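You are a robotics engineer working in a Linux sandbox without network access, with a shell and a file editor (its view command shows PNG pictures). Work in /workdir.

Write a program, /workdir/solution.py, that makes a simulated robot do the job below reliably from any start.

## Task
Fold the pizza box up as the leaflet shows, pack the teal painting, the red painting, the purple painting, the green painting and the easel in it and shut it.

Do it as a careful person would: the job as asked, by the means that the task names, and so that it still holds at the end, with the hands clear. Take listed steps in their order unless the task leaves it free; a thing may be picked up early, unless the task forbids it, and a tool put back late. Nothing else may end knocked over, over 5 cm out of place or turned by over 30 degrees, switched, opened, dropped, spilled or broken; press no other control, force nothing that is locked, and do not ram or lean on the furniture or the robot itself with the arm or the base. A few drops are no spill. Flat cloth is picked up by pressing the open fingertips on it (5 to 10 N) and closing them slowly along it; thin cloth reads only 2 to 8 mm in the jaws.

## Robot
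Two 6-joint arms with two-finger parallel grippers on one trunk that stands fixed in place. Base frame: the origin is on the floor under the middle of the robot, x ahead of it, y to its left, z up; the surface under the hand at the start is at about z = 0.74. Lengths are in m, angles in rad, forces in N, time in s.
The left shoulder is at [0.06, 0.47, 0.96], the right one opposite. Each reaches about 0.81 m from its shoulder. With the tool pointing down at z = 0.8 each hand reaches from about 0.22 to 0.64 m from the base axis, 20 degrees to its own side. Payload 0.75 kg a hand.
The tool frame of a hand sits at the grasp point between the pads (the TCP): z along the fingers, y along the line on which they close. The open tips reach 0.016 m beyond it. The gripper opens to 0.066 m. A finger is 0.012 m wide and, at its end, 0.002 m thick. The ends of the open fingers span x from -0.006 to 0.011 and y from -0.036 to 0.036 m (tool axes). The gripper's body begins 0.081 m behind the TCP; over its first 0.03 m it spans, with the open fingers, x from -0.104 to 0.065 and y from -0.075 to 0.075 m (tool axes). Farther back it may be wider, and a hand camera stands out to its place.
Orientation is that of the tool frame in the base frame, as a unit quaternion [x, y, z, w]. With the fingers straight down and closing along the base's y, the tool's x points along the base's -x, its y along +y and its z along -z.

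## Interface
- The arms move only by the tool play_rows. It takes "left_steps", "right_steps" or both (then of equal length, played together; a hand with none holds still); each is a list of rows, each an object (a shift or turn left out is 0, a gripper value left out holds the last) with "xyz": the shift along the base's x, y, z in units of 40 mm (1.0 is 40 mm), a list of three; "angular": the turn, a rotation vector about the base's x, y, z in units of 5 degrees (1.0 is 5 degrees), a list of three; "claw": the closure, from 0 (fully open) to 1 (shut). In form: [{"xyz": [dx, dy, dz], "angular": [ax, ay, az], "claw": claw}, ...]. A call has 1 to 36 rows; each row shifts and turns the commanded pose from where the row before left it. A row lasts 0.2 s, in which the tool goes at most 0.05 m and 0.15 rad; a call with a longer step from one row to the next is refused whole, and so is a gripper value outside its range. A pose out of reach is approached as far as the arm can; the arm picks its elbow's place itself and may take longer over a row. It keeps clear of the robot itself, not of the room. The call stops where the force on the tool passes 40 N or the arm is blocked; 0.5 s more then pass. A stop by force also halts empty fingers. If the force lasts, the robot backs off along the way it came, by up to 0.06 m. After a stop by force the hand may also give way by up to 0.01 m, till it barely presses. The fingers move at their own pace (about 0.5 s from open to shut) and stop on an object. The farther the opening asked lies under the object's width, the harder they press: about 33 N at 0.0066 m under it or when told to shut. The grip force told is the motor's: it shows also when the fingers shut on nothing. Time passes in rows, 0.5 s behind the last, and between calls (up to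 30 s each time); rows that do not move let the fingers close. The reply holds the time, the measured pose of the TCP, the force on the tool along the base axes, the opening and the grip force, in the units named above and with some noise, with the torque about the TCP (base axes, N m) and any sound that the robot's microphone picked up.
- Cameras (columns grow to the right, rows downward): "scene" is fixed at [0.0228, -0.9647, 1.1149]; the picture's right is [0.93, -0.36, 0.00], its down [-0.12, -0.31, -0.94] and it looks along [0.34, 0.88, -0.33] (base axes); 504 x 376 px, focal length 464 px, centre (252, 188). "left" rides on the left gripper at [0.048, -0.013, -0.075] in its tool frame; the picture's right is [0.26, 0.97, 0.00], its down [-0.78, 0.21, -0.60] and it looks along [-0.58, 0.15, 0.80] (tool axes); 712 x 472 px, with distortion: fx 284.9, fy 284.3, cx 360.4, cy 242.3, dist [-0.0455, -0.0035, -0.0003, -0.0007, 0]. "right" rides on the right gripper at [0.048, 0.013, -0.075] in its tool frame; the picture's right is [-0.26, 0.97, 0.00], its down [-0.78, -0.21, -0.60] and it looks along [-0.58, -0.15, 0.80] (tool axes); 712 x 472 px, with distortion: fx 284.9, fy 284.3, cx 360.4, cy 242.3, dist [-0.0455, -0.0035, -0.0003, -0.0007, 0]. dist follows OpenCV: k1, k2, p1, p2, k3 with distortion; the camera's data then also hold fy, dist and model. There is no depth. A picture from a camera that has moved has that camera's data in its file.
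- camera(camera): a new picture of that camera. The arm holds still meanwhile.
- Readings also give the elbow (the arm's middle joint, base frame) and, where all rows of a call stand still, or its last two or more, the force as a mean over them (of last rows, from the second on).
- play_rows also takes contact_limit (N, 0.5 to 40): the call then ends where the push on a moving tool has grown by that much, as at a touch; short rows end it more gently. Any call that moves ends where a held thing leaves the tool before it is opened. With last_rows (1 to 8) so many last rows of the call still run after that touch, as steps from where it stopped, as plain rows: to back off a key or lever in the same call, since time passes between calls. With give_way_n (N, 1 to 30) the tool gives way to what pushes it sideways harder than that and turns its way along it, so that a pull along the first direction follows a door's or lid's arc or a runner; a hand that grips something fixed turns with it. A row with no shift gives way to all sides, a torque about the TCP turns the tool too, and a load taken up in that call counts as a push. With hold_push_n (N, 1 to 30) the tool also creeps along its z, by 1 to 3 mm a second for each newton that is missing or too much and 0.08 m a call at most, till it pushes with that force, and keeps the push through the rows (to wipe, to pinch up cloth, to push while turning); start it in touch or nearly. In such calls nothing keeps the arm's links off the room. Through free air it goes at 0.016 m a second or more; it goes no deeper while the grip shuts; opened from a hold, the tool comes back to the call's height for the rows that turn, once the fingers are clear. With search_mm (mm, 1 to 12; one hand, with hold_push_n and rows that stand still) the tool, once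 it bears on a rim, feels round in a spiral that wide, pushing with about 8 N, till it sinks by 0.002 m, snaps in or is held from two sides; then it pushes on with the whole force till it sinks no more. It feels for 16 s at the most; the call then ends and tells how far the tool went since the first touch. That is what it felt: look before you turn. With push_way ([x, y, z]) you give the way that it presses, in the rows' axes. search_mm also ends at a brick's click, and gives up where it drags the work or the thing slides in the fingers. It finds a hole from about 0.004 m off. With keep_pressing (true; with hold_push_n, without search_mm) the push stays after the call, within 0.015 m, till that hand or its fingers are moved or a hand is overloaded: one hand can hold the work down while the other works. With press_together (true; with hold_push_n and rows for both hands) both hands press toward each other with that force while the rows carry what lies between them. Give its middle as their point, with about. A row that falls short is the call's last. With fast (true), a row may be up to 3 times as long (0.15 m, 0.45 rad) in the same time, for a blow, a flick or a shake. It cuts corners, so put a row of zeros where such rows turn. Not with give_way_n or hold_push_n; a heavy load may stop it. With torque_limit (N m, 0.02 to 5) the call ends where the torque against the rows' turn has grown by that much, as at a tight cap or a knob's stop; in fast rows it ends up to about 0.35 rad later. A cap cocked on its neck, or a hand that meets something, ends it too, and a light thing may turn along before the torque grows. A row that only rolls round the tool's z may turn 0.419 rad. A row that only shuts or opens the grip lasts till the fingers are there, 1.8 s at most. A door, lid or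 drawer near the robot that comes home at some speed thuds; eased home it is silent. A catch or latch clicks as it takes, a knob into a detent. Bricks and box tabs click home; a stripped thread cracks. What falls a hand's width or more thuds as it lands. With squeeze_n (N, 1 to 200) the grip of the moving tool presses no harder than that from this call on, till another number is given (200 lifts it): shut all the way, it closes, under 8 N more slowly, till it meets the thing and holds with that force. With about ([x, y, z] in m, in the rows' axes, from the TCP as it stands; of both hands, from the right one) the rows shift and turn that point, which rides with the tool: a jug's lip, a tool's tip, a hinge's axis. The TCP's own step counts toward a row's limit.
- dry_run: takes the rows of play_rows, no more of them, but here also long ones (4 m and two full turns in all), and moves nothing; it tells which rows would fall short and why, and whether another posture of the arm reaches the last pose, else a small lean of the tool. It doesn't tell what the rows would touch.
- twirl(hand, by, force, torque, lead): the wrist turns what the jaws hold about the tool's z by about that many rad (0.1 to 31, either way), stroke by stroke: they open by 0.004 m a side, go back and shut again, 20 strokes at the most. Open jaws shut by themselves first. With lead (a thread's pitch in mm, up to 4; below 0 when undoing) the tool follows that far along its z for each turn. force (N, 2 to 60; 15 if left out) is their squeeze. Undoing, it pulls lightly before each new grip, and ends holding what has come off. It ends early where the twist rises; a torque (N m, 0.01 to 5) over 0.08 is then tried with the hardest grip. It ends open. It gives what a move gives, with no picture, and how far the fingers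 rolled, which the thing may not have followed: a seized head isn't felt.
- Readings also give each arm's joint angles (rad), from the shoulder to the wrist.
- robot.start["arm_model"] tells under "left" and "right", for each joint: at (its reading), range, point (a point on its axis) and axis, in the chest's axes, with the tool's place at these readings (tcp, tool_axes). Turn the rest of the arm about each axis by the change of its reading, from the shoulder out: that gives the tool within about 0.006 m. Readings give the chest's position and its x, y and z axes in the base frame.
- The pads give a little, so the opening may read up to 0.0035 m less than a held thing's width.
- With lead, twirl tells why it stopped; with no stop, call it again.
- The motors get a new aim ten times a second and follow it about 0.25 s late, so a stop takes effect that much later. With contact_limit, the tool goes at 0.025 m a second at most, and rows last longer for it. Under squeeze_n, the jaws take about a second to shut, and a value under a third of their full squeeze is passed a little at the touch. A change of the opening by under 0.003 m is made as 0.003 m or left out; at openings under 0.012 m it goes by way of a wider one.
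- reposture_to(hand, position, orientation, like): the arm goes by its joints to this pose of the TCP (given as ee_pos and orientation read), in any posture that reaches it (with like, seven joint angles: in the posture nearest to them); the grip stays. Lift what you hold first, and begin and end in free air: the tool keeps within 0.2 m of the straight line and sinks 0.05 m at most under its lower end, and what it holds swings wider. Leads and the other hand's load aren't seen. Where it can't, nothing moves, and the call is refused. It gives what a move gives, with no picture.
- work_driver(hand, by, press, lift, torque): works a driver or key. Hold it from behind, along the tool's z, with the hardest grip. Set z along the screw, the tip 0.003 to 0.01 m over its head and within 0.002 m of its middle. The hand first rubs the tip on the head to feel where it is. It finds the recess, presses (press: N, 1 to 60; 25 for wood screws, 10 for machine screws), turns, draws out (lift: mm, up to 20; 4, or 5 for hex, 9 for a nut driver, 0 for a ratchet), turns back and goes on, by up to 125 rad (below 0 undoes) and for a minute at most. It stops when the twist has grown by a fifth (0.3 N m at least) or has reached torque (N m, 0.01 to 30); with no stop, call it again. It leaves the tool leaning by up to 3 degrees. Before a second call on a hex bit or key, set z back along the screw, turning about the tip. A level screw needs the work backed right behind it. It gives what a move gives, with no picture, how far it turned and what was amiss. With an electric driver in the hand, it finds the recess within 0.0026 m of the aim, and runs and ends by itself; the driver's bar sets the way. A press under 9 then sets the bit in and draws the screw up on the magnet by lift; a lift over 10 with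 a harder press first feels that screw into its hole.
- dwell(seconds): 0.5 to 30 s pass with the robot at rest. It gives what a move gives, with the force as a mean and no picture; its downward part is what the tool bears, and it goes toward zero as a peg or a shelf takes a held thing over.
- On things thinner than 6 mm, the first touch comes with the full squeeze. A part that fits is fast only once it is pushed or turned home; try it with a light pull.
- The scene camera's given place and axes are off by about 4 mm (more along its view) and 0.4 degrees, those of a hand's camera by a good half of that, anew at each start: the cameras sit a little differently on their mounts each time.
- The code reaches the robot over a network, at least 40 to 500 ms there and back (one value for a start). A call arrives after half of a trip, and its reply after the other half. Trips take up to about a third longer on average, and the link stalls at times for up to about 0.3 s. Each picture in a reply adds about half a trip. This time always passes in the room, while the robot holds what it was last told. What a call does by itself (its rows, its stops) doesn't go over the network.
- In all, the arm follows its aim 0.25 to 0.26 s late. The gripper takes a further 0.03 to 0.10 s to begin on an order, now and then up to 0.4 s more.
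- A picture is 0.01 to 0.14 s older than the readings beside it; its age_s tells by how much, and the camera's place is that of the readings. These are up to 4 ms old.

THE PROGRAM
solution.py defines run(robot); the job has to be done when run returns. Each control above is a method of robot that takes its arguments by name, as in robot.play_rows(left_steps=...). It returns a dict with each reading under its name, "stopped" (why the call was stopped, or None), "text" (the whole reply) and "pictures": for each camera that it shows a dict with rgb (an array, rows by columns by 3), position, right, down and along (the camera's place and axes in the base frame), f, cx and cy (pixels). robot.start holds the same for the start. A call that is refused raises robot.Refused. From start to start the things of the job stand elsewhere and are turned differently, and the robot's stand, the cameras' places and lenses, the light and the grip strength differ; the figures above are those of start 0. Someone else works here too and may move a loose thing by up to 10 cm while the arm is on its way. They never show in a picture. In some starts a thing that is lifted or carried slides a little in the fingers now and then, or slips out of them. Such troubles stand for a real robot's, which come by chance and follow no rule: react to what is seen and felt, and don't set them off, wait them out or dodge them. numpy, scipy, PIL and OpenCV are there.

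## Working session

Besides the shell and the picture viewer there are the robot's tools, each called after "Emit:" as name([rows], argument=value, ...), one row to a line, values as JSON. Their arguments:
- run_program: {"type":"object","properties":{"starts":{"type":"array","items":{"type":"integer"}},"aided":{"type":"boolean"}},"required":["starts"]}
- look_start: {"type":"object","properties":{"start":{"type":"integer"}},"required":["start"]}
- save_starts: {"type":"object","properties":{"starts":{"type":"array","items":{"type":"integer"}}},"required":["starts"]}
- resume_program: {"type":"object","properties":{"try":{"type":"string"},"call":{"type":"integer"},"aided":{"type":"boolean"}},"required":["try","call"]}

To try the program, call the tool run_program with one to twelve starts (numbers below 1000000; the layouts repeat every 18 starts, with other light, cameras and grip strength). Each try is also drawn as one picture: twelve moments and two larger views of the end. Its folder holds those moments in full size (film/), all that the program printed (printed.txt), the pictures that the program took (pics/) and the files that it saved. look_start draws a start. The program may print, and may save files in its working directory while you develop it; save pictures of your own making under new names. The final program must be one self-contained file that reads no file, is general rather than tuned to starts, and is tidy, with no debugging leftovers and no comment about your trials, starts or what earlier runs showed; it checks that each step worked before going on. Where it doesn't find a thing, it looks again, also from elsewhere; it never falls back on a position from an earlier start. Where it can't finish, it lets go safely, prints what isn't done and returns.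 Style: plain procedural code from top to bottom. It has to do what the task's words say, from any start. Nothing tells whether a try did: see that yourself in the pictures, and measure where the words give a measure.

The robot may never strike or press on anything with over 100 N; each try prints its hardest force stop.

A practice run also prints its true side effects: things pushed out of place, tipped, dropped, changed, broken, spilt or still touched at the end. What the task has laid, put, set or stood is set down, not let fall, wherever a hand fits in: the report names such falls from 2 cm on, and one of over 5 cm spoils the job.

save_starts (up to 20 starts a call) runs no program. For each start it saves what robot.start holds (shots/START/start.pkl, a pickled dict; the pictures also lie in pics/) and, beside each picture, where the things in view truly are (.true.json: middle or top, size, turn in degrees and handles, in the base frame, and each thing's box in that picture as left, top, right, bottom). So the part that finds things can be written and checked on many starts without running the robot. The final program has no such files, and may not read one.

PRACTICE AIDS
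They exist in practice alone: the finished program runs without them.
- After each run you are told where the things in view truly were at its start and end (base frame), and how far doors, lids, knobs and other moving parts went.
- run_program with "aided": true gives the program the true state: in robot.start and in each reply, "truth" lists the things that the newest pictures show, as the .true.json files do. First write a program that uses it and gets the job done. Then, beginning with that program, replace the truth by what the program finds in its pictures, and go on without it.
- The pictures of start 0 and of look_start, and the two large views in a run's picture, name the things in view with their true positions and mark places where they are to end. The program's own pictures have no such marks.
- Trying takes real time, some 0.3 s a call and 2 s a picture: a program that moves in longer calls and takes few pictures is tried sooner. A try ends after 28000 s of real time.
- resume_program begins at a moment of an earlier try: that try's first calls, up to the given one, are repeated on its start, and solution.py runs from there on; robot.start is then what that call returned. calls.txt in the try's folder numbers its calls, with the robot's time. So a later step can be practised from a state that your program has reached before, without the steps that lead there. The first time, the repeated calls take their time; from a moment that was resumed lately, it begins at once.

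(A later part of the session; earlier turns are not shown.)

```bash
cd /workdir; python3 - <<'E'
import json,pickle,numpy as np
for s in range(18):
    T={t['name']:t for t in json.load(open(f'shots/{s}/pics/000_scene.true.json'))['things']}
    for c in('left','right'):
        for t in json.load(open(f'shots/{s}/pics/000_{c}.true.json'))['things']: T.setdefault(t['name'],t)
    d=pickle.load(open(f'shots/{s}/start.pkl','rb'))
    b=T['pizza box']
    print(s,b['centre'],b['size'],(b['yaw'])%360-180,'sh',d['arm_model']['left']['point'][1],d['arm_model']['right']['point'][1],[(n[0],t['centre'][:2],t['yaw']) for n,t in T.items() if n in('teal painting','red painting','easel')])
A={}
for s in range(18):
    for c in('scene','left','right'):
        TT=json.load(open(f'shots/{s}/pics/000_{c}.true.json'))['things']
        b=[t for t in TT if t['name']=='pizza box'][0]
        for t in TT:
            if 'pivot' in t:
                ax=None
                for u in TT:
                    if u['name']=='pizza box front wall': ax=np.array(u['axis'])
                y=np.radians(b['yaw']-180); R=np.array([[np.cos(y),np.sin(y),0],[-np.sin(y),np.cos(y),0],[0,0,1]])
                f=lambda p:R@(np.array(p)-b['centre'])*1000
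                A.setdefault(t['name'],[]).append(np.r_[f(t['centre']),f(t['pivot']),R@np.array(t['axis']),f(t['handles'][0]) if 'handles' in t else [0,0,0],t['shut_open']])
np.set_printoptions(suppress=True,precision=1,linewidth=200)
for n,v in A.items(): print(n.ljust(30),len(v),np.mean(v,0))
E
```

```text
0 [0.319, -0.186, 0.741] [0.193, 0.183, 0.003] -22.0 sh [0.06, 0.47, 0.0] [0.06, -0.47, 0.0] [('t', [0.472, 0.347], 159.0), ('r', [0.388, 0.38], 160.0), ('e', [0.362, 0.186], 159.0)]
1 [0.442, -0.183, 0.741] [0.193, 0.183, 0.003] 18.0 sh [0.06, 0.47, 0.0] [0.06, -0.47, 0.0] [('t', [0.546, 0.261], 122.0), ('r', [0.499, 0.337], 122.0), ('e', [0.361, 0.199], 122.0)]
2 [0.424, -0.177, 0.741] [0.193, 0.183, 0.003] -22.0 sh [0.06, 0.47, 0.0] [0.06, -0.47, 0.0] [('t', [0.66, 0.115], 84.0), ('r', [0.669, 0.204], 85.0), ('e', [0.476, 0.178], 84.0)]
3 [0.347, -0.229, 0.741] [0.193, 0.183, 0.003] 26.0 sh [0.06, 0.47, 0.0] [0.06, -0.47, 0.0] [('t', [0.485, 0.259], 174.0), ('r', [0.396, 0.269], 175.0), ('e', [0.421, 0.075], 174.0)]
4 [0.32, -0.2, 0.741] [0.193, 0.183, 0.003] 25.0 sh [0.06, 0.47, 0.0] [0.06, -0.47, 0.0] [('t', [0.336, 0.345], -113.0), ('r', [0.302, 0.262], -112.0), ('e', [0.494, 0.23], -113.0)]
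5 [0.465, -0.241, 0.741] [0.193, 0.183, 0.003] 4.0 sh [0.06, 0.47, 0.0] [0.06, -0.47, 0.0] [('t', [0.482, 0.176], -111.0), ('r', [0.449, 0.092], -110.0), ('e', [0.643, 0.066], -111.0)]
6 [0.419, -0.271, 0.741] [0.193, 0.183, 0.003] -18.0 sh [0.06, 0.47, 0.0] [0.06, -0.47, 0.0] [('t', [0.296, 0.081], -73.0), ('r', [0.322, -0.005], -73.0), ('e', [0.491, 0.092], -73.0)]
7 [0.358, -0.257, 0.741] [0.193, 0.183, 0.003] -38.0 sh [0.06, 0.47, 0.0] [0.06, -0.47, 0.0] [('t', [0.32, 0.198], -109.0), ('r', [0.29, 0.113], -108.0), ('e', [0.485, 0.093], -109.0)]
8 [0.44, -0.277, 0.741] [0.193, 0.183, 0.003] 15.0 sh [0.06, 0.47, 0.0] [0.06, -0.47, 0.0] [('t', [0.624, 0.206], 135.0), ('r', [0.56, 0.27], 136.0), ('e', [0.457, 0.104], 135.0)]
9 [0.356, -0.223, 0.741] [0.193, 0.183, 0.003] -5.0 sh [0.06, 0.47, 0.0] [0.06, -0.47, 0.0] [('t', [0.452, 0.267], -92.0), ('r', [0.449, 0.178], -91.0), ('e', [0.64, 0.215], -92.0)]
10 [0.386, -0.319, 0.741] [0.193, 0.183, 0.003] 19.0 sh [0.06, 0.47, 0.0] [0.06, -0.47, 0.0] [('t', [0.355, 0.043], 7.0), ('r', [0.444, 0.054], 8.0), ('e', [0.375, 0.237], 7.0)]
11 [0.449, -0.374, 0.741] [0.193, 0.183, 0.003] 1.0 sh [0.06, 0.47, 0.0] [0.06, -0.47, 0.0] [('t', [0.337, 0.09], -61.0), ('r', [0.381, 0.011], -60.0), ('e', [0.524, 0.144], -61.0)]
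12 [0.324, -0.139, 0.741] [0.193, 0.183, 0.003] 28.0 sh [0.06, 0.47, 0.0] [0.06, -0.47, 0.0] [('t', [0.312, 0.22], -14.0), ('r', [0.4, 0.198], -13.0), ('e', [0.402, 0.394], -14.0)]
13 [0.336, -0.337, 0.741] [0.193, 0.183, 0.003] -9.0 sh [0.06, 0.47, 0.0] [0.06, -0.47, 0.0] [('t', [0.479, 0.173], 176.0), ('r', [0.389, 0.18], 176.0), ('e', [0.419, -0.013], 176.0)]
14 [0.431, -0.329, 0.741] [0.193, 0.183, 0.003] -28.0 sh [0.06, 0.47, 0.0] [0.06, -0.47, 0.0] [('t', [0.49, 0.216], -110.0), ('r', [0.458, 0.131], -110.0), ('e', [0.652, 0.107], -110.0)]
15 [0.469, -0.201, 0.741] [0.193, 0.183, 0.003] -16.0 sh [0.06, 0.47, 0.0] [0.06, -0.47, 0.0] [('t', [0.504, 0.084], 8.0), ('r', [0.593, 0.097], 9.0), ('e', [0.521, 0.279], 8.0)]
16 [0.383, -0.211, 0.741] [0.193, 0.183, 0.003] 9.0 sh [0.06, 0.47, 0.0] [0.06, -0.47, 0.0] [('t', [0.462, 0.14], -74.0), ('r', [0.487, 0.054], -73.0), ('e', [0.657, 0.151], -74.0)]
17 [0.393, -0.223, 0.741] [0.193, 0.183, 0.003] -34.0 sh [0.06, 0.47, 0.0] [0.06, -0.47, 0.0] [('t', [0.323, 0.263], -88.0), ('r', [0.325, 0.173], -88.0), ('e', [0.514, 0.224], -88.0)]
pizza box right front ear      45 [-120.6  117.4    0.  -121.5   88.2    0.     1.    -0.     0.  -116.3  140.     0.    90.     0. ]
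pizza box inner wall           54 [ -0.3 170.1   0.   -0.3 146.3   0.    1.    0.    0.   -0.2 185.6   0.   90.    0. ]
pizza box wall top             54 [ -0.3 143.1   0.   -0.3 139.6   0.    1.    0.    0.    0.    0.    0.   90.    0. ]
pizza box front wall           54 [ -0.2 115.7   0.   -0.3  91.5   0.    1.    0.    0.    0.    0.    0.   90.    0. ]
pizza box right side           51 [-120.8   -0.1    0.   -96.6    0.     0.    -0.     1.     0.     0.     0.     0.    90.     0. ]
pizza box left front ear       45 [120.4 117.4   0.  121.1  88.2   0.    1.    0.    0.  110.6 140.3   0.   90.    0. ]
pizza box left side            39 [120.6   0.1   0.   96.6  -0.    0.    0.   -1.    0.    0.    0.    0.   90.    0. ]
pizza box right back ear       33 [-120.4 -115.3    0.  -121.3  -88.4    0.    -1.    -0.     0.  -116.3 -135.7    0.    90.     0. ]
pizza box back wall            45 [   0.  -115.8    0.    -0.1  -91.7    0.    -1.     0.     0.     0.     0.     0.    90.     0. ]
pizza box right lid wing       6 [-111.8 -229.1    0.   -93.3 -226.     0.     0.     1.     0.  -125.1 -239.6    0.    90.     0. ]
pizza box left back ear        12 [ 120.7 -115.     0.   121.6  -87.9    0.    -1.    -0.     0.   111.1 -135.8    0.    90.     0. ]
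```

View /workdir/tmp/m_scene_1.png

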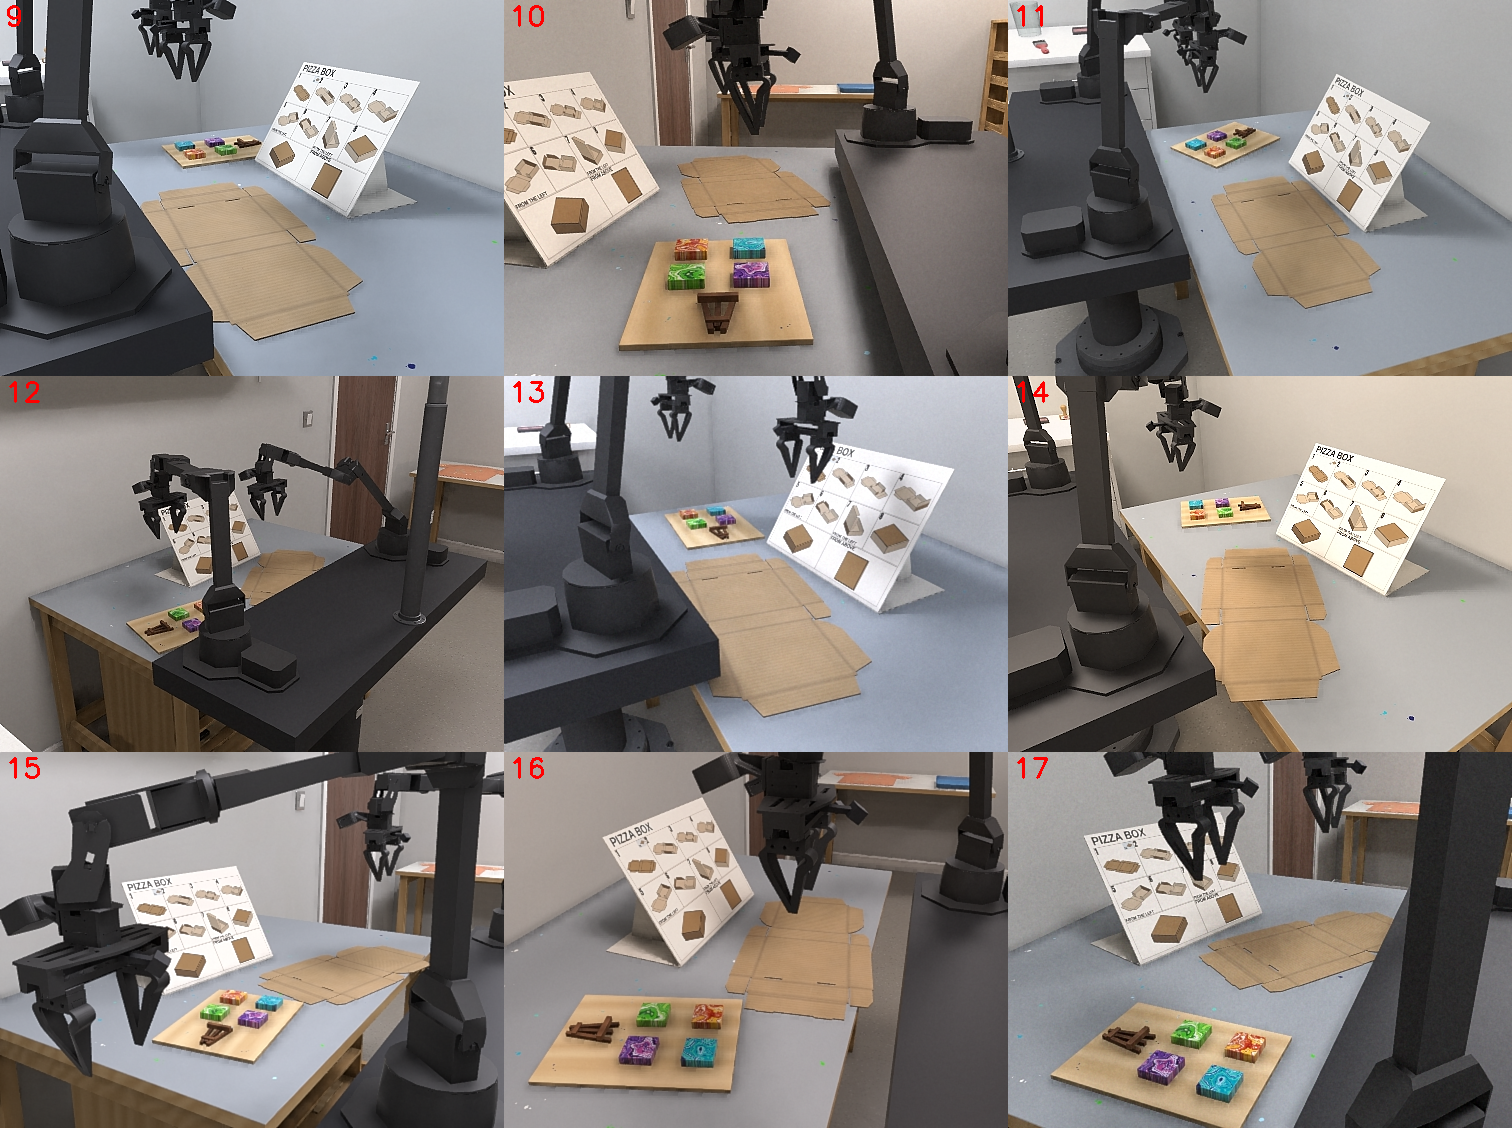

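```bash
cd /workdir; cat > tmp/cam.py <<'E'
import numpy as np,cv2,pickle,json
def K(p): return np.array([[p['f'],0,p['cx']],[0,p.get('fy',p['f']),p['cy']],[0,0,1.]])
def Rc(p): return np.array([p['right'],p['down'],p['along']],float).T
def rays(p,uv):
    uv=np.asarray(uv,float).reshape(-1,1,2)
    n=cv2.undistortPoints(uv,K(p),np.array(p.get('dist',[0]*5),float)).reshape(-1,2)
    return np.c_[n,np.ones(len(n))]@Rc(p).T
def hit(p,uv,z=0.74):
    r=rays(p,uv); o=np.array(p['position'])
    return o+r*((z-o[2])/r[:,2:3])
def proj(p,P):
    q=(np.asarray(P,float).reshape(-1,3)-p['position'])@Rc(p)
    n=q[:,:2]/q[:,2:3]
    k1,k2,p1,p2,k3=p.get('dist',[0]*5)
    r2=(n**2).sum(1); x,y=n.T
    f=1+k1*r2+k2*r2**2+k3*r2**3
    xd=x*f+2*p1*x*y+p2*(r2+2*x*x); yd=y*f+p1*(r2+2*y*y)+2*p2*x*y
    return np.c_[xd*p['f']+p['cx'],yd*p.get('fy',p['f'])+p['cy']]
E
python3 - <<'E'
import sys; sys.path.insert(0,'/workdir/tmp')
from cam import *
d=pickle.load(open('/workdir/shots/0/start.pkl','rb'))
p=d['pictures']['scene']
print(hit(p,[[301,192],[414,265],[502,252]]))
print(hit(d['pictures']['right'],[[380,305],[122,343]]))
for s in (0,4,12):
  d=pickle.load(open(f'/workdir/shots/{s}/start.pkl','rb'))
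  print(d['text']); print({k:v for k,v in d['pictures']['right'].items() if k!='rgb'})
E
```

```text
[[ 0.49967433 -0.04588209  0.74      ]
 [ 0.51485077 -0.42782112  0.74      ]
 [ 0.68852851 -0.44514435  0.74      ]]
[[ 0.55756536 -0.0292759   0.74      ]
 [ 0.55547506 -0.50505054  0.74      ]]
time_s: 0.0
left_ee_pos: [0.3243, 0.3075, 1.0731]
left_orientation: [0.001, 1.0, 0.003, -0.005]
left_ft_force: [0.7, 0.5, -0.1]
left_torque: [-0.02, -0.01, 0.0]
left_opening: 0.066
left_finger_force: 0.0
left_joint angles: [0.55, -0.154, 0.0, 1.7, 0.002, 1.607, 0.548]
left_elbow: [0.0707, 0.4629, 1.2662]
right_ee_pos: [0.2872, 0.0167, 0.945]
right_orientation: [-0.002, 1.0, -0.008, -0.003]
right_ft_force: [-0.5, -0.5, -1.0]
right_torque: [0.04, -0.02, -0.01]
right_opening: 0.066
right_finger_force: 0.1
right_joint angles: [1.134, 0.71, 0.0, 0.874, 0.0, 1.574, 1.129]
right_elbow: [0.162, -0.2519, 1.1491]
chest position: [-0.0002, 0.0001, 0.96]
chest axes: [[1.0, 0.0, 0.0], [0.0, 1.0, 0.0], [0.0, 0.0, 1.0]]
{'position': array([0.2398, 0.0295, 1.0209]), 'right': array([ 0.2541,  0.9671, -0.0174]), 'down': array([ 0.7801, -0.1942,  0.5947]), 'along': array([ 0.5717, -0.1647, -0.8037]), 'f': 284.9, 'cx': 360.4, 'cy': 242.3, 'fy': 284.3, 'dist': array([-0.0455, -0.0035, -0.0003, -0.0007,  0.    ]), 'model': 'radial', 'age_s': 0.04}
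time_s: 0.0
left_ee_pos: [0.3938, 0.3602, 1.0023]
left_orientation: [0.001, 1.0, 0.002, -0.005]
left_ft_force: [-0.2, 0.3, 1.0]
left_torque: [-0.01, 0.0, 0.03]
left_opening: 0.066
left_finger_force: 0.0
left_joint angles: [0.318, 0.002, 0.0, 1.765, 0.0, 1.388, 0.314]
left_elbow: [0.1169, 0.4511, 1.2602]
right_ee_pos: [0.3504, -0.0349, 0.9749]
right_orientation: [-0.003, 1.0, -0.006, -0.005]
right_ft_force: [0.0, 0.8, 0.6]
right_torque: [-0.03, 0.06, 0.0]
right_opening: 0.066
right_finger_force: 0.2
right_joint angles: [0.981, 0.639, 0.0, 0.902, 0.002, 1.618, 0.974]
right_elbow: [0.186, -0.282, 1.1661]
chest position: [-0.0001, 0.0, 0.96]
chest axes: [[1.0, 0.0004, 0.0], [-0.0004, 1.0, 0.0], [0.0, 0.0, 1.0]]
{'position': array([ 0.3044, -0.0219,  1.0513]), 'right': array([ 0.2498,  0.9681, -0.0153]), 'down': array([ 0.7838, -0.193 ,  0.5902]), 'along': array([ 0.5685, -0.1594, -0.8071]), 'f': 284.9, 'cx': 360.4, 'cy': 242.3, 'fy': 284.3, 'dist': array([-0.0455, -0.0035, -0.0003, -0.0007,  0.    ]), 'model': 'radial', 'age_s': 0.037}
time_s: 0.0
left_ee_pos: [0.4081, 0.3318, 1.0486]
left_orientation: [0.001, 1.0, 0.003, -0.006]
left_ft_force: [-0.1, 0.0, 0.2]
left_torque: [0.01, -0.03, 0.0]
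left_opening: 0.066
left_finger_force: 0.0
left_joint angles: [0.379, 0.059, 0.0, 1.536, 0.0, 1.56, 0.377]
left_elbow: [0.1323, 0.441, 1.2561]
right_ee_pos: [0.2891, 0.0026, 1.0458]
right_orientation: [-0.002, 1.0, -0.009, -0.004]
right_ft_force: [0.4, 0.5, -0.2]
right_torque: [-0.02, 0.0, -0.02]
right_opening: 0.066
right_finger_force: 0.0
right_joint angles: [1.119, 0.756, 0.0, 0.445, 0.0, 1.958, 1.115]
right_elbow: [0.1691, -0.2458, 1.1371]
chest position: [-0.0, 0.0, 0.9599]
chest axes: [[1.0, 0.0, 0.0], [0.0, 1.0, 0.0], [0.0, 0.0, 1.0]]
{'position': array([0.2426, 0.0158, 1.1214]), 'right': array([ 0.2525,  0.9674, -0.0184]), 'down': array([ 0.7814, -0.1927,  0.5936]), 'along': array([ 0.5706, -0.1642, -0.8046]), 'f': 284.9, 'cx': 360.4, 'cy': 242.3, 'fy': 284.3, 'dist': array([-0.0455, -0.0035, -0.0003, -0.0007,  0.    ]), 'model': 'radial', 'age_s': 0.087}
```

```bash
cd /workdir; cat > solution.py <<'E'
import numpy as np, pickle
from scipy.spatial.transform import Rotation as Rot
LOG=[]
def run(robot):
    last=robot.start
    cmd={h:[np.array(last[h+'_ee_pos']),Rot.from_quat(last[h+'_orientation'])] for h in('left','right')}
    DOWN=Rot.from_quat([0,1,0,0])
    def go(h,p,R,claw=None,step=0.03,**kw):
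        p0,R0=cmd[h]; d=np.array(p)-p0; w=(R*R0.inv()).as_rotvec()
        n=int(max(1,np.ceil(np.linalg.norm(d)/step),np.ceil(np.linalg.norm(w)/0.12)))
        row={'xyz':list(d/n/0.04),'angular':list(np.degrees(w)/n/5)}
        if claw is not None: row['claw']=claw
        r=robot.play_rows(**{h+'_steps':[row]*n},**kw)
        cmd[h]=[np.array(p),R]
        print('go',h,np.round(p,4),'->',r[h+'_ee_pos'],np.degrees((Rot.from_quat(r[h+'_orientation'])*R.inv()).as_rotvec()).round(2),r[h+'_ft_force'],r['stopped'],r['time_s'],list(r['pictures']))
        LOG.append(r)
        return r
    def cam(c):
        r=robot.camera(camera=c); LOG.append(r); return r
    r=go('right',[0.3,-0.05,1.0],DOWN)
    print(r['text'])
    r=cam('right'); print(r['text'])
    for y in(-0.1,-0.2,-0.3):
      for x,z in((0.50,0.93),(0.47,0.83)):
        go('right',[x,y,z],Rot.from_euler('y',-50,degrees=True)*DOWN,claw=0)
        cam('right')
    go('right',[0.35,-0.3,1.0],DOWN)
    for p,yaw in (([0.33,-0.2,0.95],0),([0.33,-0.35,0.95],0),([0.25,-0.48,0.92],0),([0.36,-0.08,0.85],0)):
        go('right',p,Rot.from_euler('y',20,degrees=True)*DOWN); cam('right')
    go('right',[0.36,-0.08,0.95],DOWN,claw=1); cam('right');cam('scene')
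    r=robot.dry_run(right_steps=[{'xyz':[10,0,0]}]); print(r['text'])
    pickle.dump(LOG,open('log.pkl','wb'))
E
```

```text
(no output)
```

Emit:
run_program(starts=[0], aided=true)

```text
start 0: the program ran to its end; ended at 33 s after 27 calls; force stops 0; side effects: none; picture: runs/002_start0/film.png
truly, at the start (base frame, m): pizza box middle [0.319, -0.186, 0.741], turned 158.0 degrees; teal painting middle [0.472, 0.347, 0.757], turned 159.0 degrees; pizza box inside top [0.319, -0.187, 0.743], turned 158.0 degrees; red painting middle [0.388, 0.38, 0.757], turned 160.0 degrees; purple painting middle [0.438, 0.259, 0.757], turned 157.0 degrees; green painting middle [0.354, 0.291, 0.757], turned 161.0 degrees; easel middle [0.362, 0.186, 0.758], turned 159.0 degrees; pizza box right front ear middle [0.251, -0.032, 0.741], turned to -0.0 degrees (shut 90.0, open 0.0); pizza box inner wall middle [0.382, -0.028, 0.741], turned to 0.0 degrees (shut 90.0, open 0.0); pizza box wall top middle [0.372, -0.053, 0.741], turned to -0.0 degrees (shut 90.0, open 0.0); pizza box front wall middle [0.362, -0.078, 0.741], turned to -0.0 degrees (shut 90.0, open 0.0); pizza box right side middle [0.207, -0.141, 0.741], turned to 0.0 degrees (shut 90.0, open 0.0); pizza box left front ear middle [0.475, -0.122, 0.741], turned to -0.0 degrees (shut 90.0, open 0.0); mini painting board middle [0.396, 0.275, 0.744], turned 159.0 degrees; pizza box left side middle [0.431, -0.231, 0.741], turned to 0.0 degrees (shut 90.0, open 0.0); pizza box right back ear middle [0.165, -0.248, 0.741], turned to 0.0 degrees (shut 90.0, open 0.0)
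truly, at the end (base frame, m): pizza box middle [0.319, -0.186, 0.741], turned 158.0 degrees; teal painting middle [0.472, 0.347, 0.757], turned 159.0 degrees; pizza box inside top [0.319, -0.187, 0.743], turned 158.0 degrees; red painting middle [0.388, 0.38, 0.757], turned 160.0 degrees; purple painting middle [0.438, 0.259, 0.757], turned 157.0 degrees; green painting middle [0.354, 0.291, 0.757], turned 161.0 degrees; easel middle [0.362, 0.186, 0.758], turned 159.0 degrees; pizza box front wall middle [0.362, -0.078, 0.741], turned to -0.0 degrees (shut 90.0, open 0.0); pizza box wall top middle [0.372, -0.053, 0.741], turned to -0.0 degrees (shut 90.0, open 0.0); pizza box inner wall middle [0.382, -0.028, 0.741], turned to 0.0 degrees (shut 90.0, open 0.0); pizza box right front ear middle [0.251, -0.032, 0.741], turned to -0.0 degrees (shut 90.0, open 0.0); pizza box left front ear middle [0.475, -0.122, 0.741], turned to -0.0 degrees (shut 90.0, open 0.0); pizza box right side middle [0.207, -0.141, 0.741], turned to 0.0 degrees (shut 90.0, open 0.0); pizza box left side middle [0.431, -0.231, 0.741], turned to 0.0 degrees (shut 90.0, open 0.0); pizza box back wall middle [0.276, -0.293, 0.741], turned to -0.0 degrees (shut 90.0, open 0.0); box leaflet middle [0.615, -0.216, 0.873], turned -91.0 degrees
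truly, parts that move: pizza box right front ear turns from 90 (shut) to 0 (open) degrees: -0 at the start, -0 to -0 on the way, -0 at the end; pizza box inner wall turns from 90 (shut) to 0 (open) degrees: 0 at the start, 0 to 0 on the way, 0 at the end; pizza box wall top turns from 90 (shut) to 0 (open) degrees: -0 at the start, -0 to -0 on the way, -0 at the end; pizza box front wall turns from 90 (shut) to 0 (open) degrees: -0 at the start, -0 to -0 on the way, -0 at the end; pizza box right side turns from 90 (shut) to 0 (open) degrees: 0 at the start, 0 to 0 on the way, 0 at the end; pizza box left front ear turns from 90 (shut) to 0 (open) degrees: -0 at the start, -0 to -0 on the way, -0 at the end; pizza box left side turns from 90 (shut) to 0 (open) degrees: 0 at the start, 0 to 0 on the way, 0 at the end; pizza box right back ear turns from 90 (shut) to 0 (open) degrees: 0 at the start, 0 to 0 on the way, 0 at the end
go right [ 0.3  -0.05  1.  ] -> [0.3022, -0.0467, 0.9946] [-0.34  0.46 -0.23] [7.0, 11.6, 0.9] None 1.4 []
time_s: 1.4
left_ee_pos: [0.3245, 0.3077, 1.0731]
left_orientation: [0.001, 1.0, 0.003, -0.005]
left_ft_force: [0.7, 0.7, -0.2]
left_torque: [-0.03, 0.09, -0.02]
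left_opening: 0.066
left_finger_force: 0.0
left_joint angles: [0.55, -0.154, 0.0, 1.7, 0.0, 1.607, 0.548]
left_elbow: [0.0707, 0.4629, 1.2662]
right_ee_pos: [0.3022, -0.0467, 0.9946]
right_orientation: [0.002, 1.0, -0.003, -0.004]
right_ft_force: [7.0, 11.6, 0.9]
right_torque: [0.15, -0.16, -0.01]
right_opening: 0.066
right_finger_force: 0.1
right_joint angles: [1.049, 0.471, 0.0, 1.119, 0.005, 1.56, 1.051]
right_elbow: [0.154, -0.3059, 1.1998]
right joints allow a turn about the tool's z of: [1.92, -4.014]
chest position: [-0.0002, 0.0001, 0.96]
chest axes: [[1.0, 0.0, 0.0], [0.0, 1.0, 0.0], [0.0, 0.0, 1.0]]
taken
go right [ 0.5  -0.1   0.93] -> [0.4993, -0.0985, 0.937] [0.53 0.56 0.75] [1.2, 0.2, 3.0] None 4.3 []
go right [ 0.47 -0.1   0.83] -> [0.4701, -0.1002, 0.8373] [ 0.78 -0.16  0.49] [0.4, 0.6, 2.6] None 6.4 []
go right [ 0.5  -0.2   0.93] -> [0.4997, -0.1976, 0.9252] [-0.08  0.71  0.72] [5.8, 7.1, -3.0] None 8.7 []
go right [ 0.47 -0.2   0.83] -> [0.4694, -0.197, 0.8389] [ 1.15 -0.05  0.79] [0.9, 0.0, 3.1] None 10.8 []
go right [ 0.5  -0.3   0.93] -> [0.4993, -0.2986, 0.9287] [0.02 0.82 0.77] [6.8, 3.9, -4.0] None 13.1 []
go right [ 0.47 -0.3   0.83] -> [0.4698, -0.2975, 0.8393] [ 1.2  -0.05  0.69] [1.8, 0.7, 3.5] None 15.2 []
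go right [ 0.35 -0.3   1.  ] -> [0.3489, -0.2998, 1.0025] [0.23 0.46 0.  ] [-0.4, 0.3, -3.9] None 18.2 []
go right [ 0.33 -0.2   0.95] -> [0.3309, -0.2022, 0.957] [ 0.71 -0.42 -0.59] [-6.9, -4.8, -1.8] None 19.9 []
go right [ 0.33 -0.35  0.95] -> [0.3311, -0.3483, 0.9548] [ 0.71  0.87 -0.59] [8.8, 1.9, -1.0] None 22.2 []
go right [ 0.25 -0.48  0.92] -> [0.2504, -0.4759, 0.9294] [ 1.29  0.62 -0.58] [6.9, 0.0, 0.0] None 24.8 []
go right [ 0.36 -0.08  0.85] -> [0.3571, -0.0818, 0.8546] [ 0.43  0.04 -0.19] [-8.3, -8.8, 0.7] None 29.1 []
go right [ 0.36 -0.08  0.95] -> [0.3597, -0.077, 0.9429] [-0.46  1.15 -0.11] [8.9, 11.3, 1.2] None 31.2 []
right hand would fall short: row 1 (row 1: the arm is stretched; short by 0.28 m and 0.0 rad; no clear posture reaches the last pose from here)
```

```bash
cd /workdir; ls runs runs/002_start0 runs/002_start0/pics; cat runs/002_start0/calls.txt | cut -c1-200 | head -8; python3 - <<'E'
import glob,numpy as np
from PIL import Image
fs=sorted(glob.glob('/workdir/runs/002_start0/pics/*right.png'))
print(fs)
ims=[np.array(Image.open(f).convert('RGB').rotate(180)) for f in fs]
k=len(ims)-11
Image.fromarray(np.vstack([np.hstack([ims[k+i] for i in(0,2,4)]),np.hstack([ims[k+i] for i in(1,3,5)])])).save('tmp/a.png')
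Image.fromarray(np.vstack([np.hstack([ims[k+i] for i in(6,7,8)]),np.hstack([ims[k+i] for i in(9,10,10)])])).save('tmp/b.png')
E
```

```text
runs:
002_start0

runs/002_start0:
calls.txt
film
film.png
log.pkl
pics
printed.txt
solution.py

runs/002_start0/pics:
000_left.json
000_left.png
000_right.json
000_right.png
000_scene.json
000_scene.png
002_right.json
002_right.png
004_right.json
004_right.png
007_right.json
007_right.png
009_right.json
009_right.png
011_right.json
011_right.png
014_right.json
014_right.png
016_right.json
016_right.png
020_right.json
020_right.png
022_right.json
022_right.png
025_right.json
025_right.png
027_right.json
027_right.png
030_right.json
030_right.png
031_scene.json
031_scene.png
1 1.4 s play_rows
2 1.8 s camera
3 4.3 s play_rows
4 4.6 s camera
5 6.4 s play_rows
6 6.7 s camera
7 8.7 s play_rows
8 9.0 s camera
['/workdir/runs/002_start0/pics/000_right.png', '/workdir/runs/002_start0/pics/002_right.png', '/workdir/runs/002_start0/pics/004_right.png', '/workdir/runs/002_start0/pics/007_right.png', '/workdir/runs/002_start0/pics/009_right.png', '/workdir/runs/002_start0/pics/011_right.png', '/workdir/runs/002_start0/pics/014_right.png', '/workdir/runs/002_start0/pics/016_right.png', '/workdir/runs/002_start0/pics/020_right.png', '/workdir/runs/002_start0/pics/022_right.png', '/workdir/runs/002_start0/pics/025_right.png', '/workdir/runs/002_start0/pics/027_right.png', '/workdir/runs/002_start0/pics/030_right.png']
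```

View /workdir/tmp/a.png

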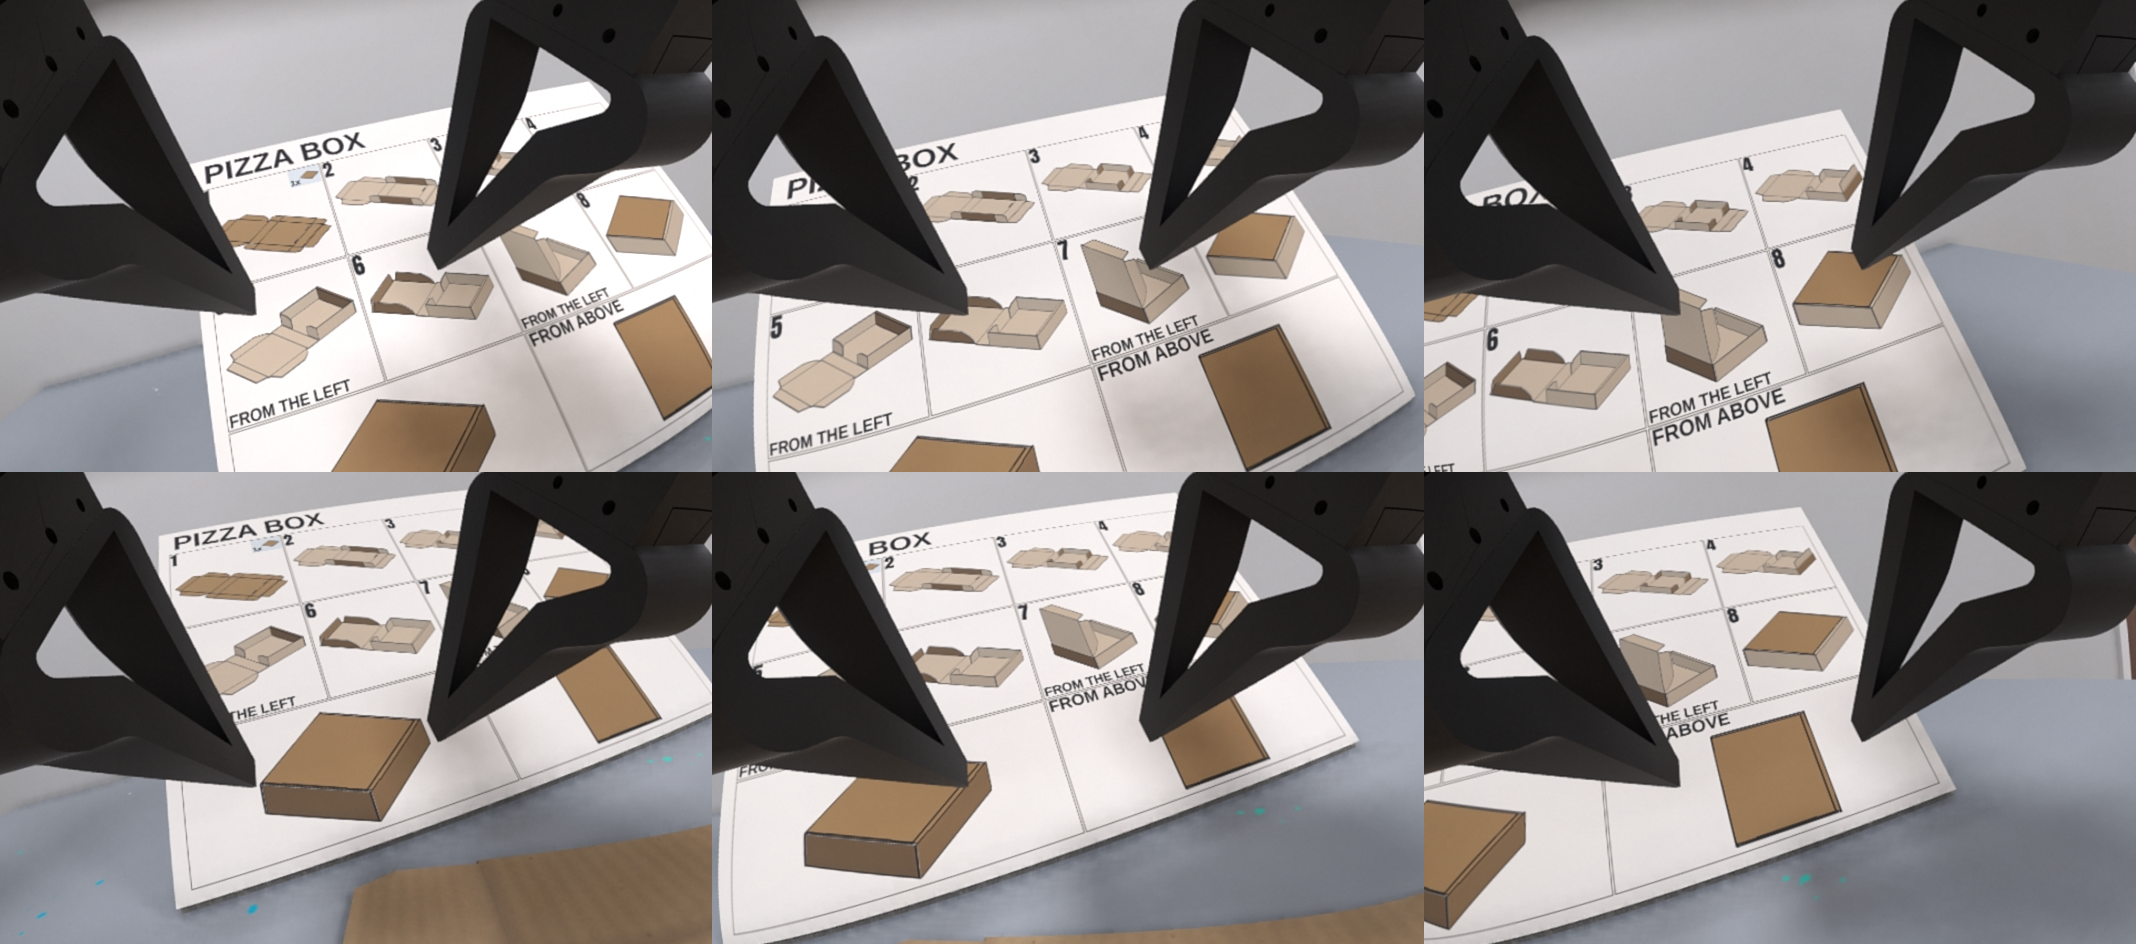

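View /workdir/tmp/b.png

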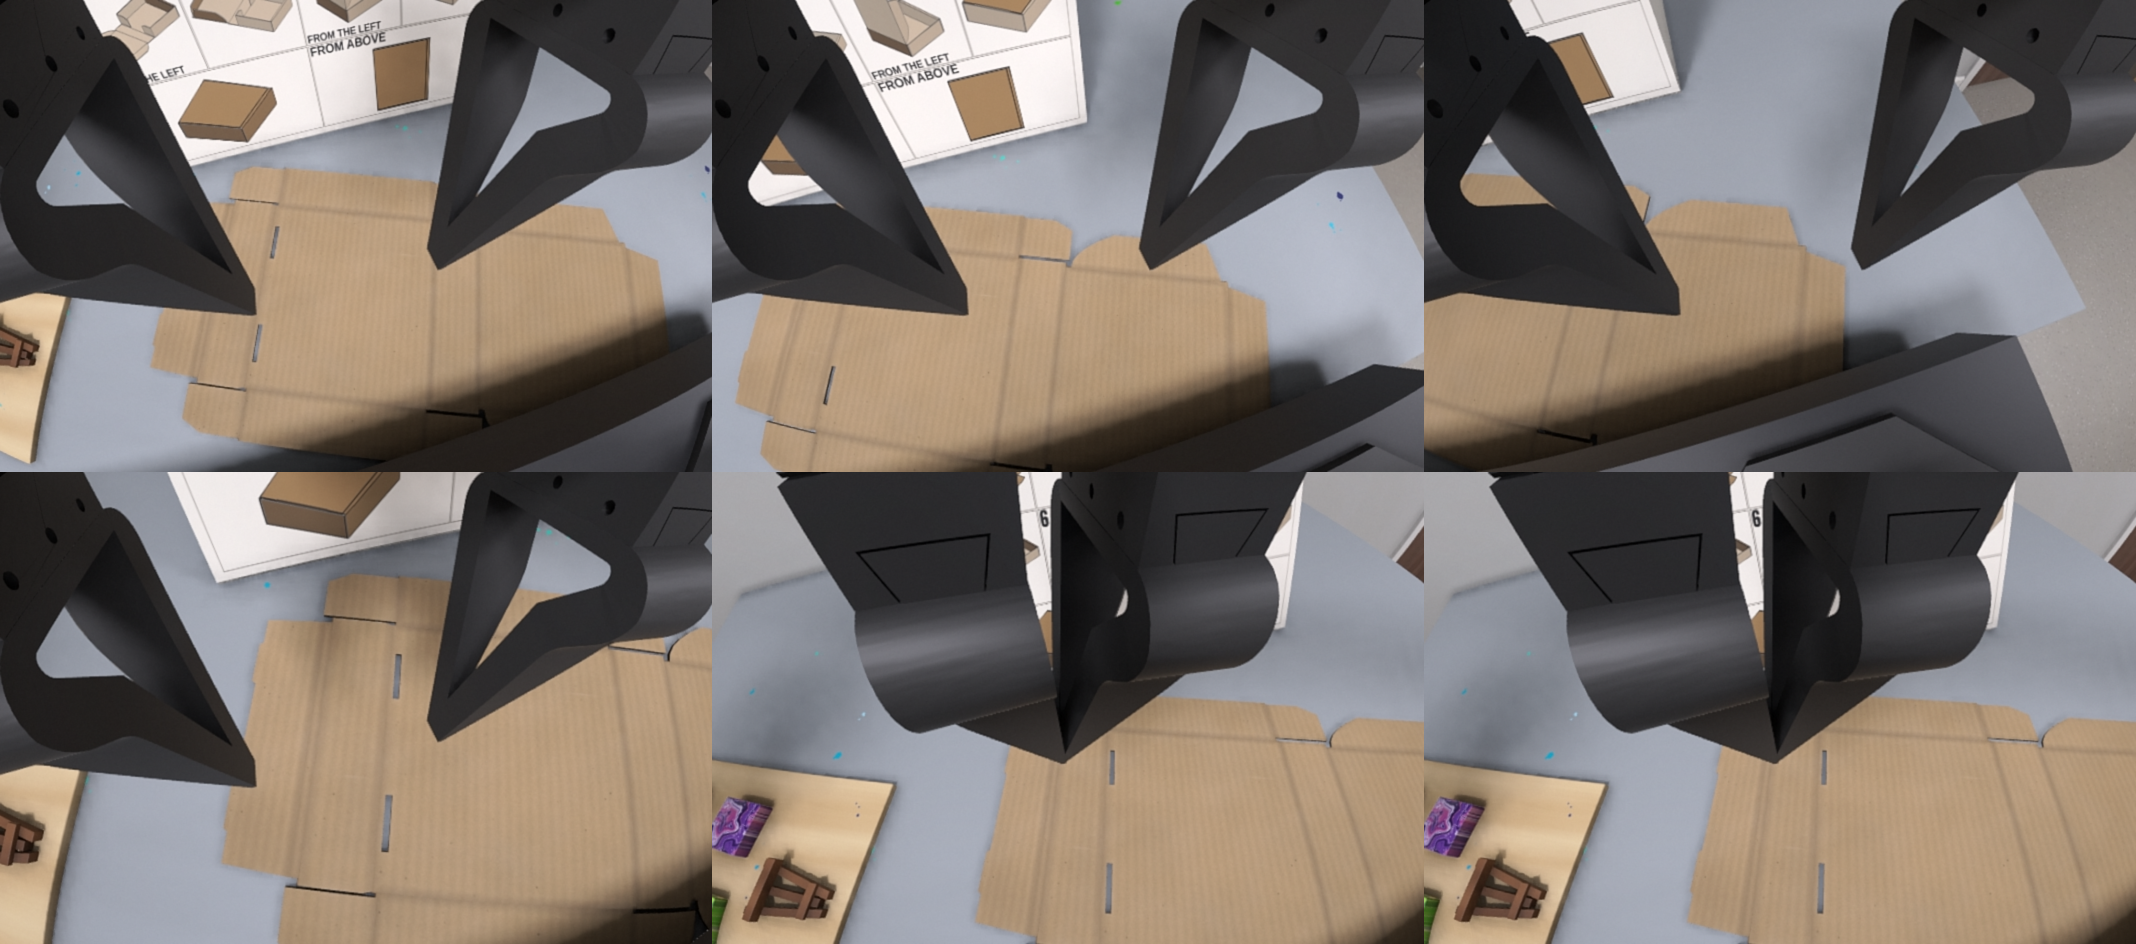

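```bash
cd /workdir; python3 - <<'E'
import glob,numpy as np
from PIL import Image
P='/workdir/runs/002_start0/pics/'
def c(f,x,y): return np.array(Image.open(P+f).convert('RGB').rotate(180).crop((x-80,y-60,x+80,y+60)).resize((480,360),Image.LANCZOS))
a=[c('009_right.png',268,205),c('009_right.png',385,180),c('014_right.png',385,185)]
b=[c('009_right.png',130,360),c('014_right.png',137,375),c('014_right.png',290,335)]
Image.fromarray(np.vstack([np.hstack(a),np.hstack(b)])).save('tmp/a.png')
import pickle
L=pickle.load(open('runs/002_start0/log.pkl','rb'))
print(L[0].keys()); print([ (t['name']) for t in L[0]['truth']] if isinstance(L[0]['truth'],list) else L[0]['truth'])
seen={}
for r in L:
    for t in r.get('truth',[]): seen[t['name']]=t
for n,t in seen.items():
    if 'lid' in n or 'leaf' in n or 'back' in n: print(t)
print(L[1].keys())
E
```

```text
dict_keys(['stopped', 'text', 'time_s', 'left_ee_pos', 'left_orientation', 'left_ft_force', 'left_torque', 'left_opening', 'left_finger_force', 'left_joint angles', 'left_elbow', 'right_ee_pos', 'right_orientation', 'right_ft_force', 'right_torque', 'right_opening', 'right_finger_force', 'right_joint angles', 'right_elbow', "right joints allow a turn about the tool's z of", 'chest position', 'chest axes', 'truth', 'pictures'])
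['pizza box', 'teal painting', 'pizza box inside', 'red painting', 'purple painting', 'green painting', 'easel', 'pizza box right front ear', 'pizza box front wall', 'pizza box wall top', 'pizza box inner wall', 'pizza box right side', 'pizza box left front ear', 'mini painting board', 'pizza box left side', 'pizza box right back ear']
{'name': 'pizza box right back ear', 'centre': [0.165, -0.248, 0.741], 'handles': [[0.161, -0.269, 0.741]], 'moves': 'turns', 'axis': [-0.93, 0.37, 0.0], 'pivot': [0.174, -0.223, 0.741], 'now': 0.0, 'shut_open': [90.0, 0.0]}
{'name': 'box leaflet', 'centre': [0.615, -0.216, 0.873], 'size': [0.42, 0.193, 0.265], 'yaw': -91.0, 'tilt': 0, 'foot_top_z': [0.74, 1.005]}
{'name': 'pizza box left back ear', 'centre': [0.388, -0.338, 0.741], 'handles': [[0.372, -0.353, 0.741]], 'moves': 'turns', 'axis': [-0.93, 0.37, 0.0], 'pivot': [0.399, -0.313, 0.741], 'now': 0.0, 'shut_open': [90.0, 0.0]}
{'name': 'pizza box back wall', 'centre': [0.276, -0.293, 0.741], 'moves': 'turns', 'axis': [-0.93, 0.37, 0.0], 'pivot': [0.285, -0.271, 0.741], 'now': -0.0, 'shut_open': [90.0, 0.0]}
{'name': 'pizza box left lid wing', 'centre': [0.337, -0.44, 0.741], 'handles': [[0.345, -0.455, 0.741]], 'moves': 'turns', 'axis': [-0.37, -0.93, 0.0], 'pivot': [0.321, -0.43, 0.741], 'now': 0.0, 'shut_open': [90.0, 0.0]}
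{'name': 'pizza box lid', 'centre': [0.235, -0.396, 0.741], 'moves': 'turns', 'axis': [-0.93, 0.37, 0.0], 'pivot': [0.267, -0.315, 0.741], 'now': 0.0, 'shut_open': [90.0, 0.0]}
{'name': 'pizza box right lid wing', 'centre': [0.131, -0.358, 0.741], 'handles': [[0.115, -0.363, 0.741]], 'moves': 'turns', 'axis': [0.37, 0.93, 0.0], 'pivot': [0.15, -0.362, 0.741], 'now': 0.0, 'shut_open': [90.0, 0.0]}
{'name': 'pizza box lid flap', 'centre': [0.196, -0.494, 0.741], 'handles': [[0.191, -0.506, 0.741]], 'moves': 'turns', 'axis': [-0.93, 0.37, 0.0], 'pivot': [0.203, -0.476, 0.741], 'now': 0.0, 'shut_open': [90.0, 0.0]}
dict_keys(['stopped', 'text', 'taken', 'truth', 'pictures'])
```

View /workdir/tmp/a.png

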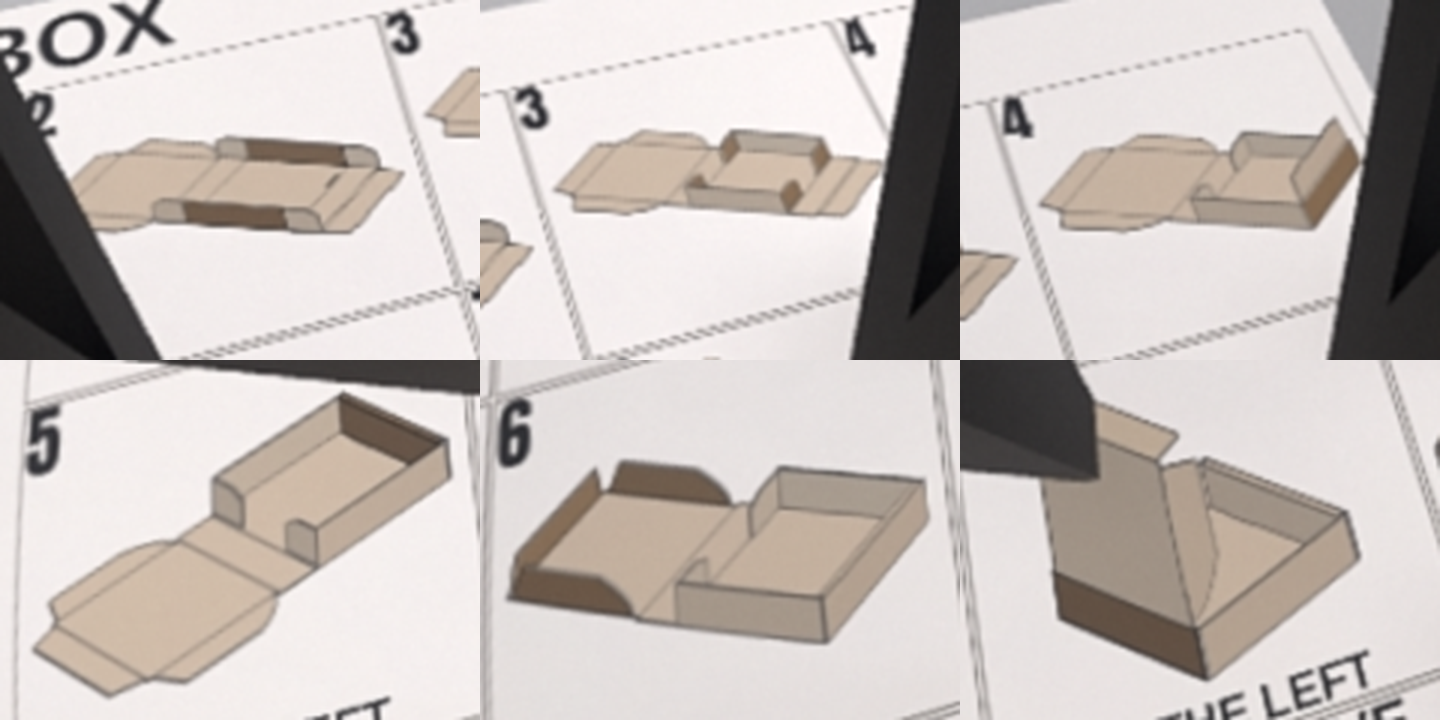

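```bash
cd /workdir; python3 - <<'E'
import sys; sys.path.insert(0,'tmp')
from cam import *
from PIL import Image
np.set_printoptions(suppress=True,precision=4,linewidth=200)
d=pickle.load(open('shots/6/start.pkl','rb')); p=d['pictures']['right']
im=p['rgb']
Image.fromarray(cv2.resize(im[0:270,0:490],None,fx=3.6,fy=3.6,interpolation=cv2.INTER_CUBIC)).save('tmp/a.png')
E
MUJOCO_GL=osmesa python3 -c "
import mujoco
m=mujoco.MjModel.from_xml_string('<mujoco><worldbody><geom size=\"1\"/></worldbody></mujoco>')
r=mujoco.Renderer(m); print('ok')" 2>&1 | tail -1
```

```text
AttributeError: 'NoneType' object has no attribute 'glGetError'
```

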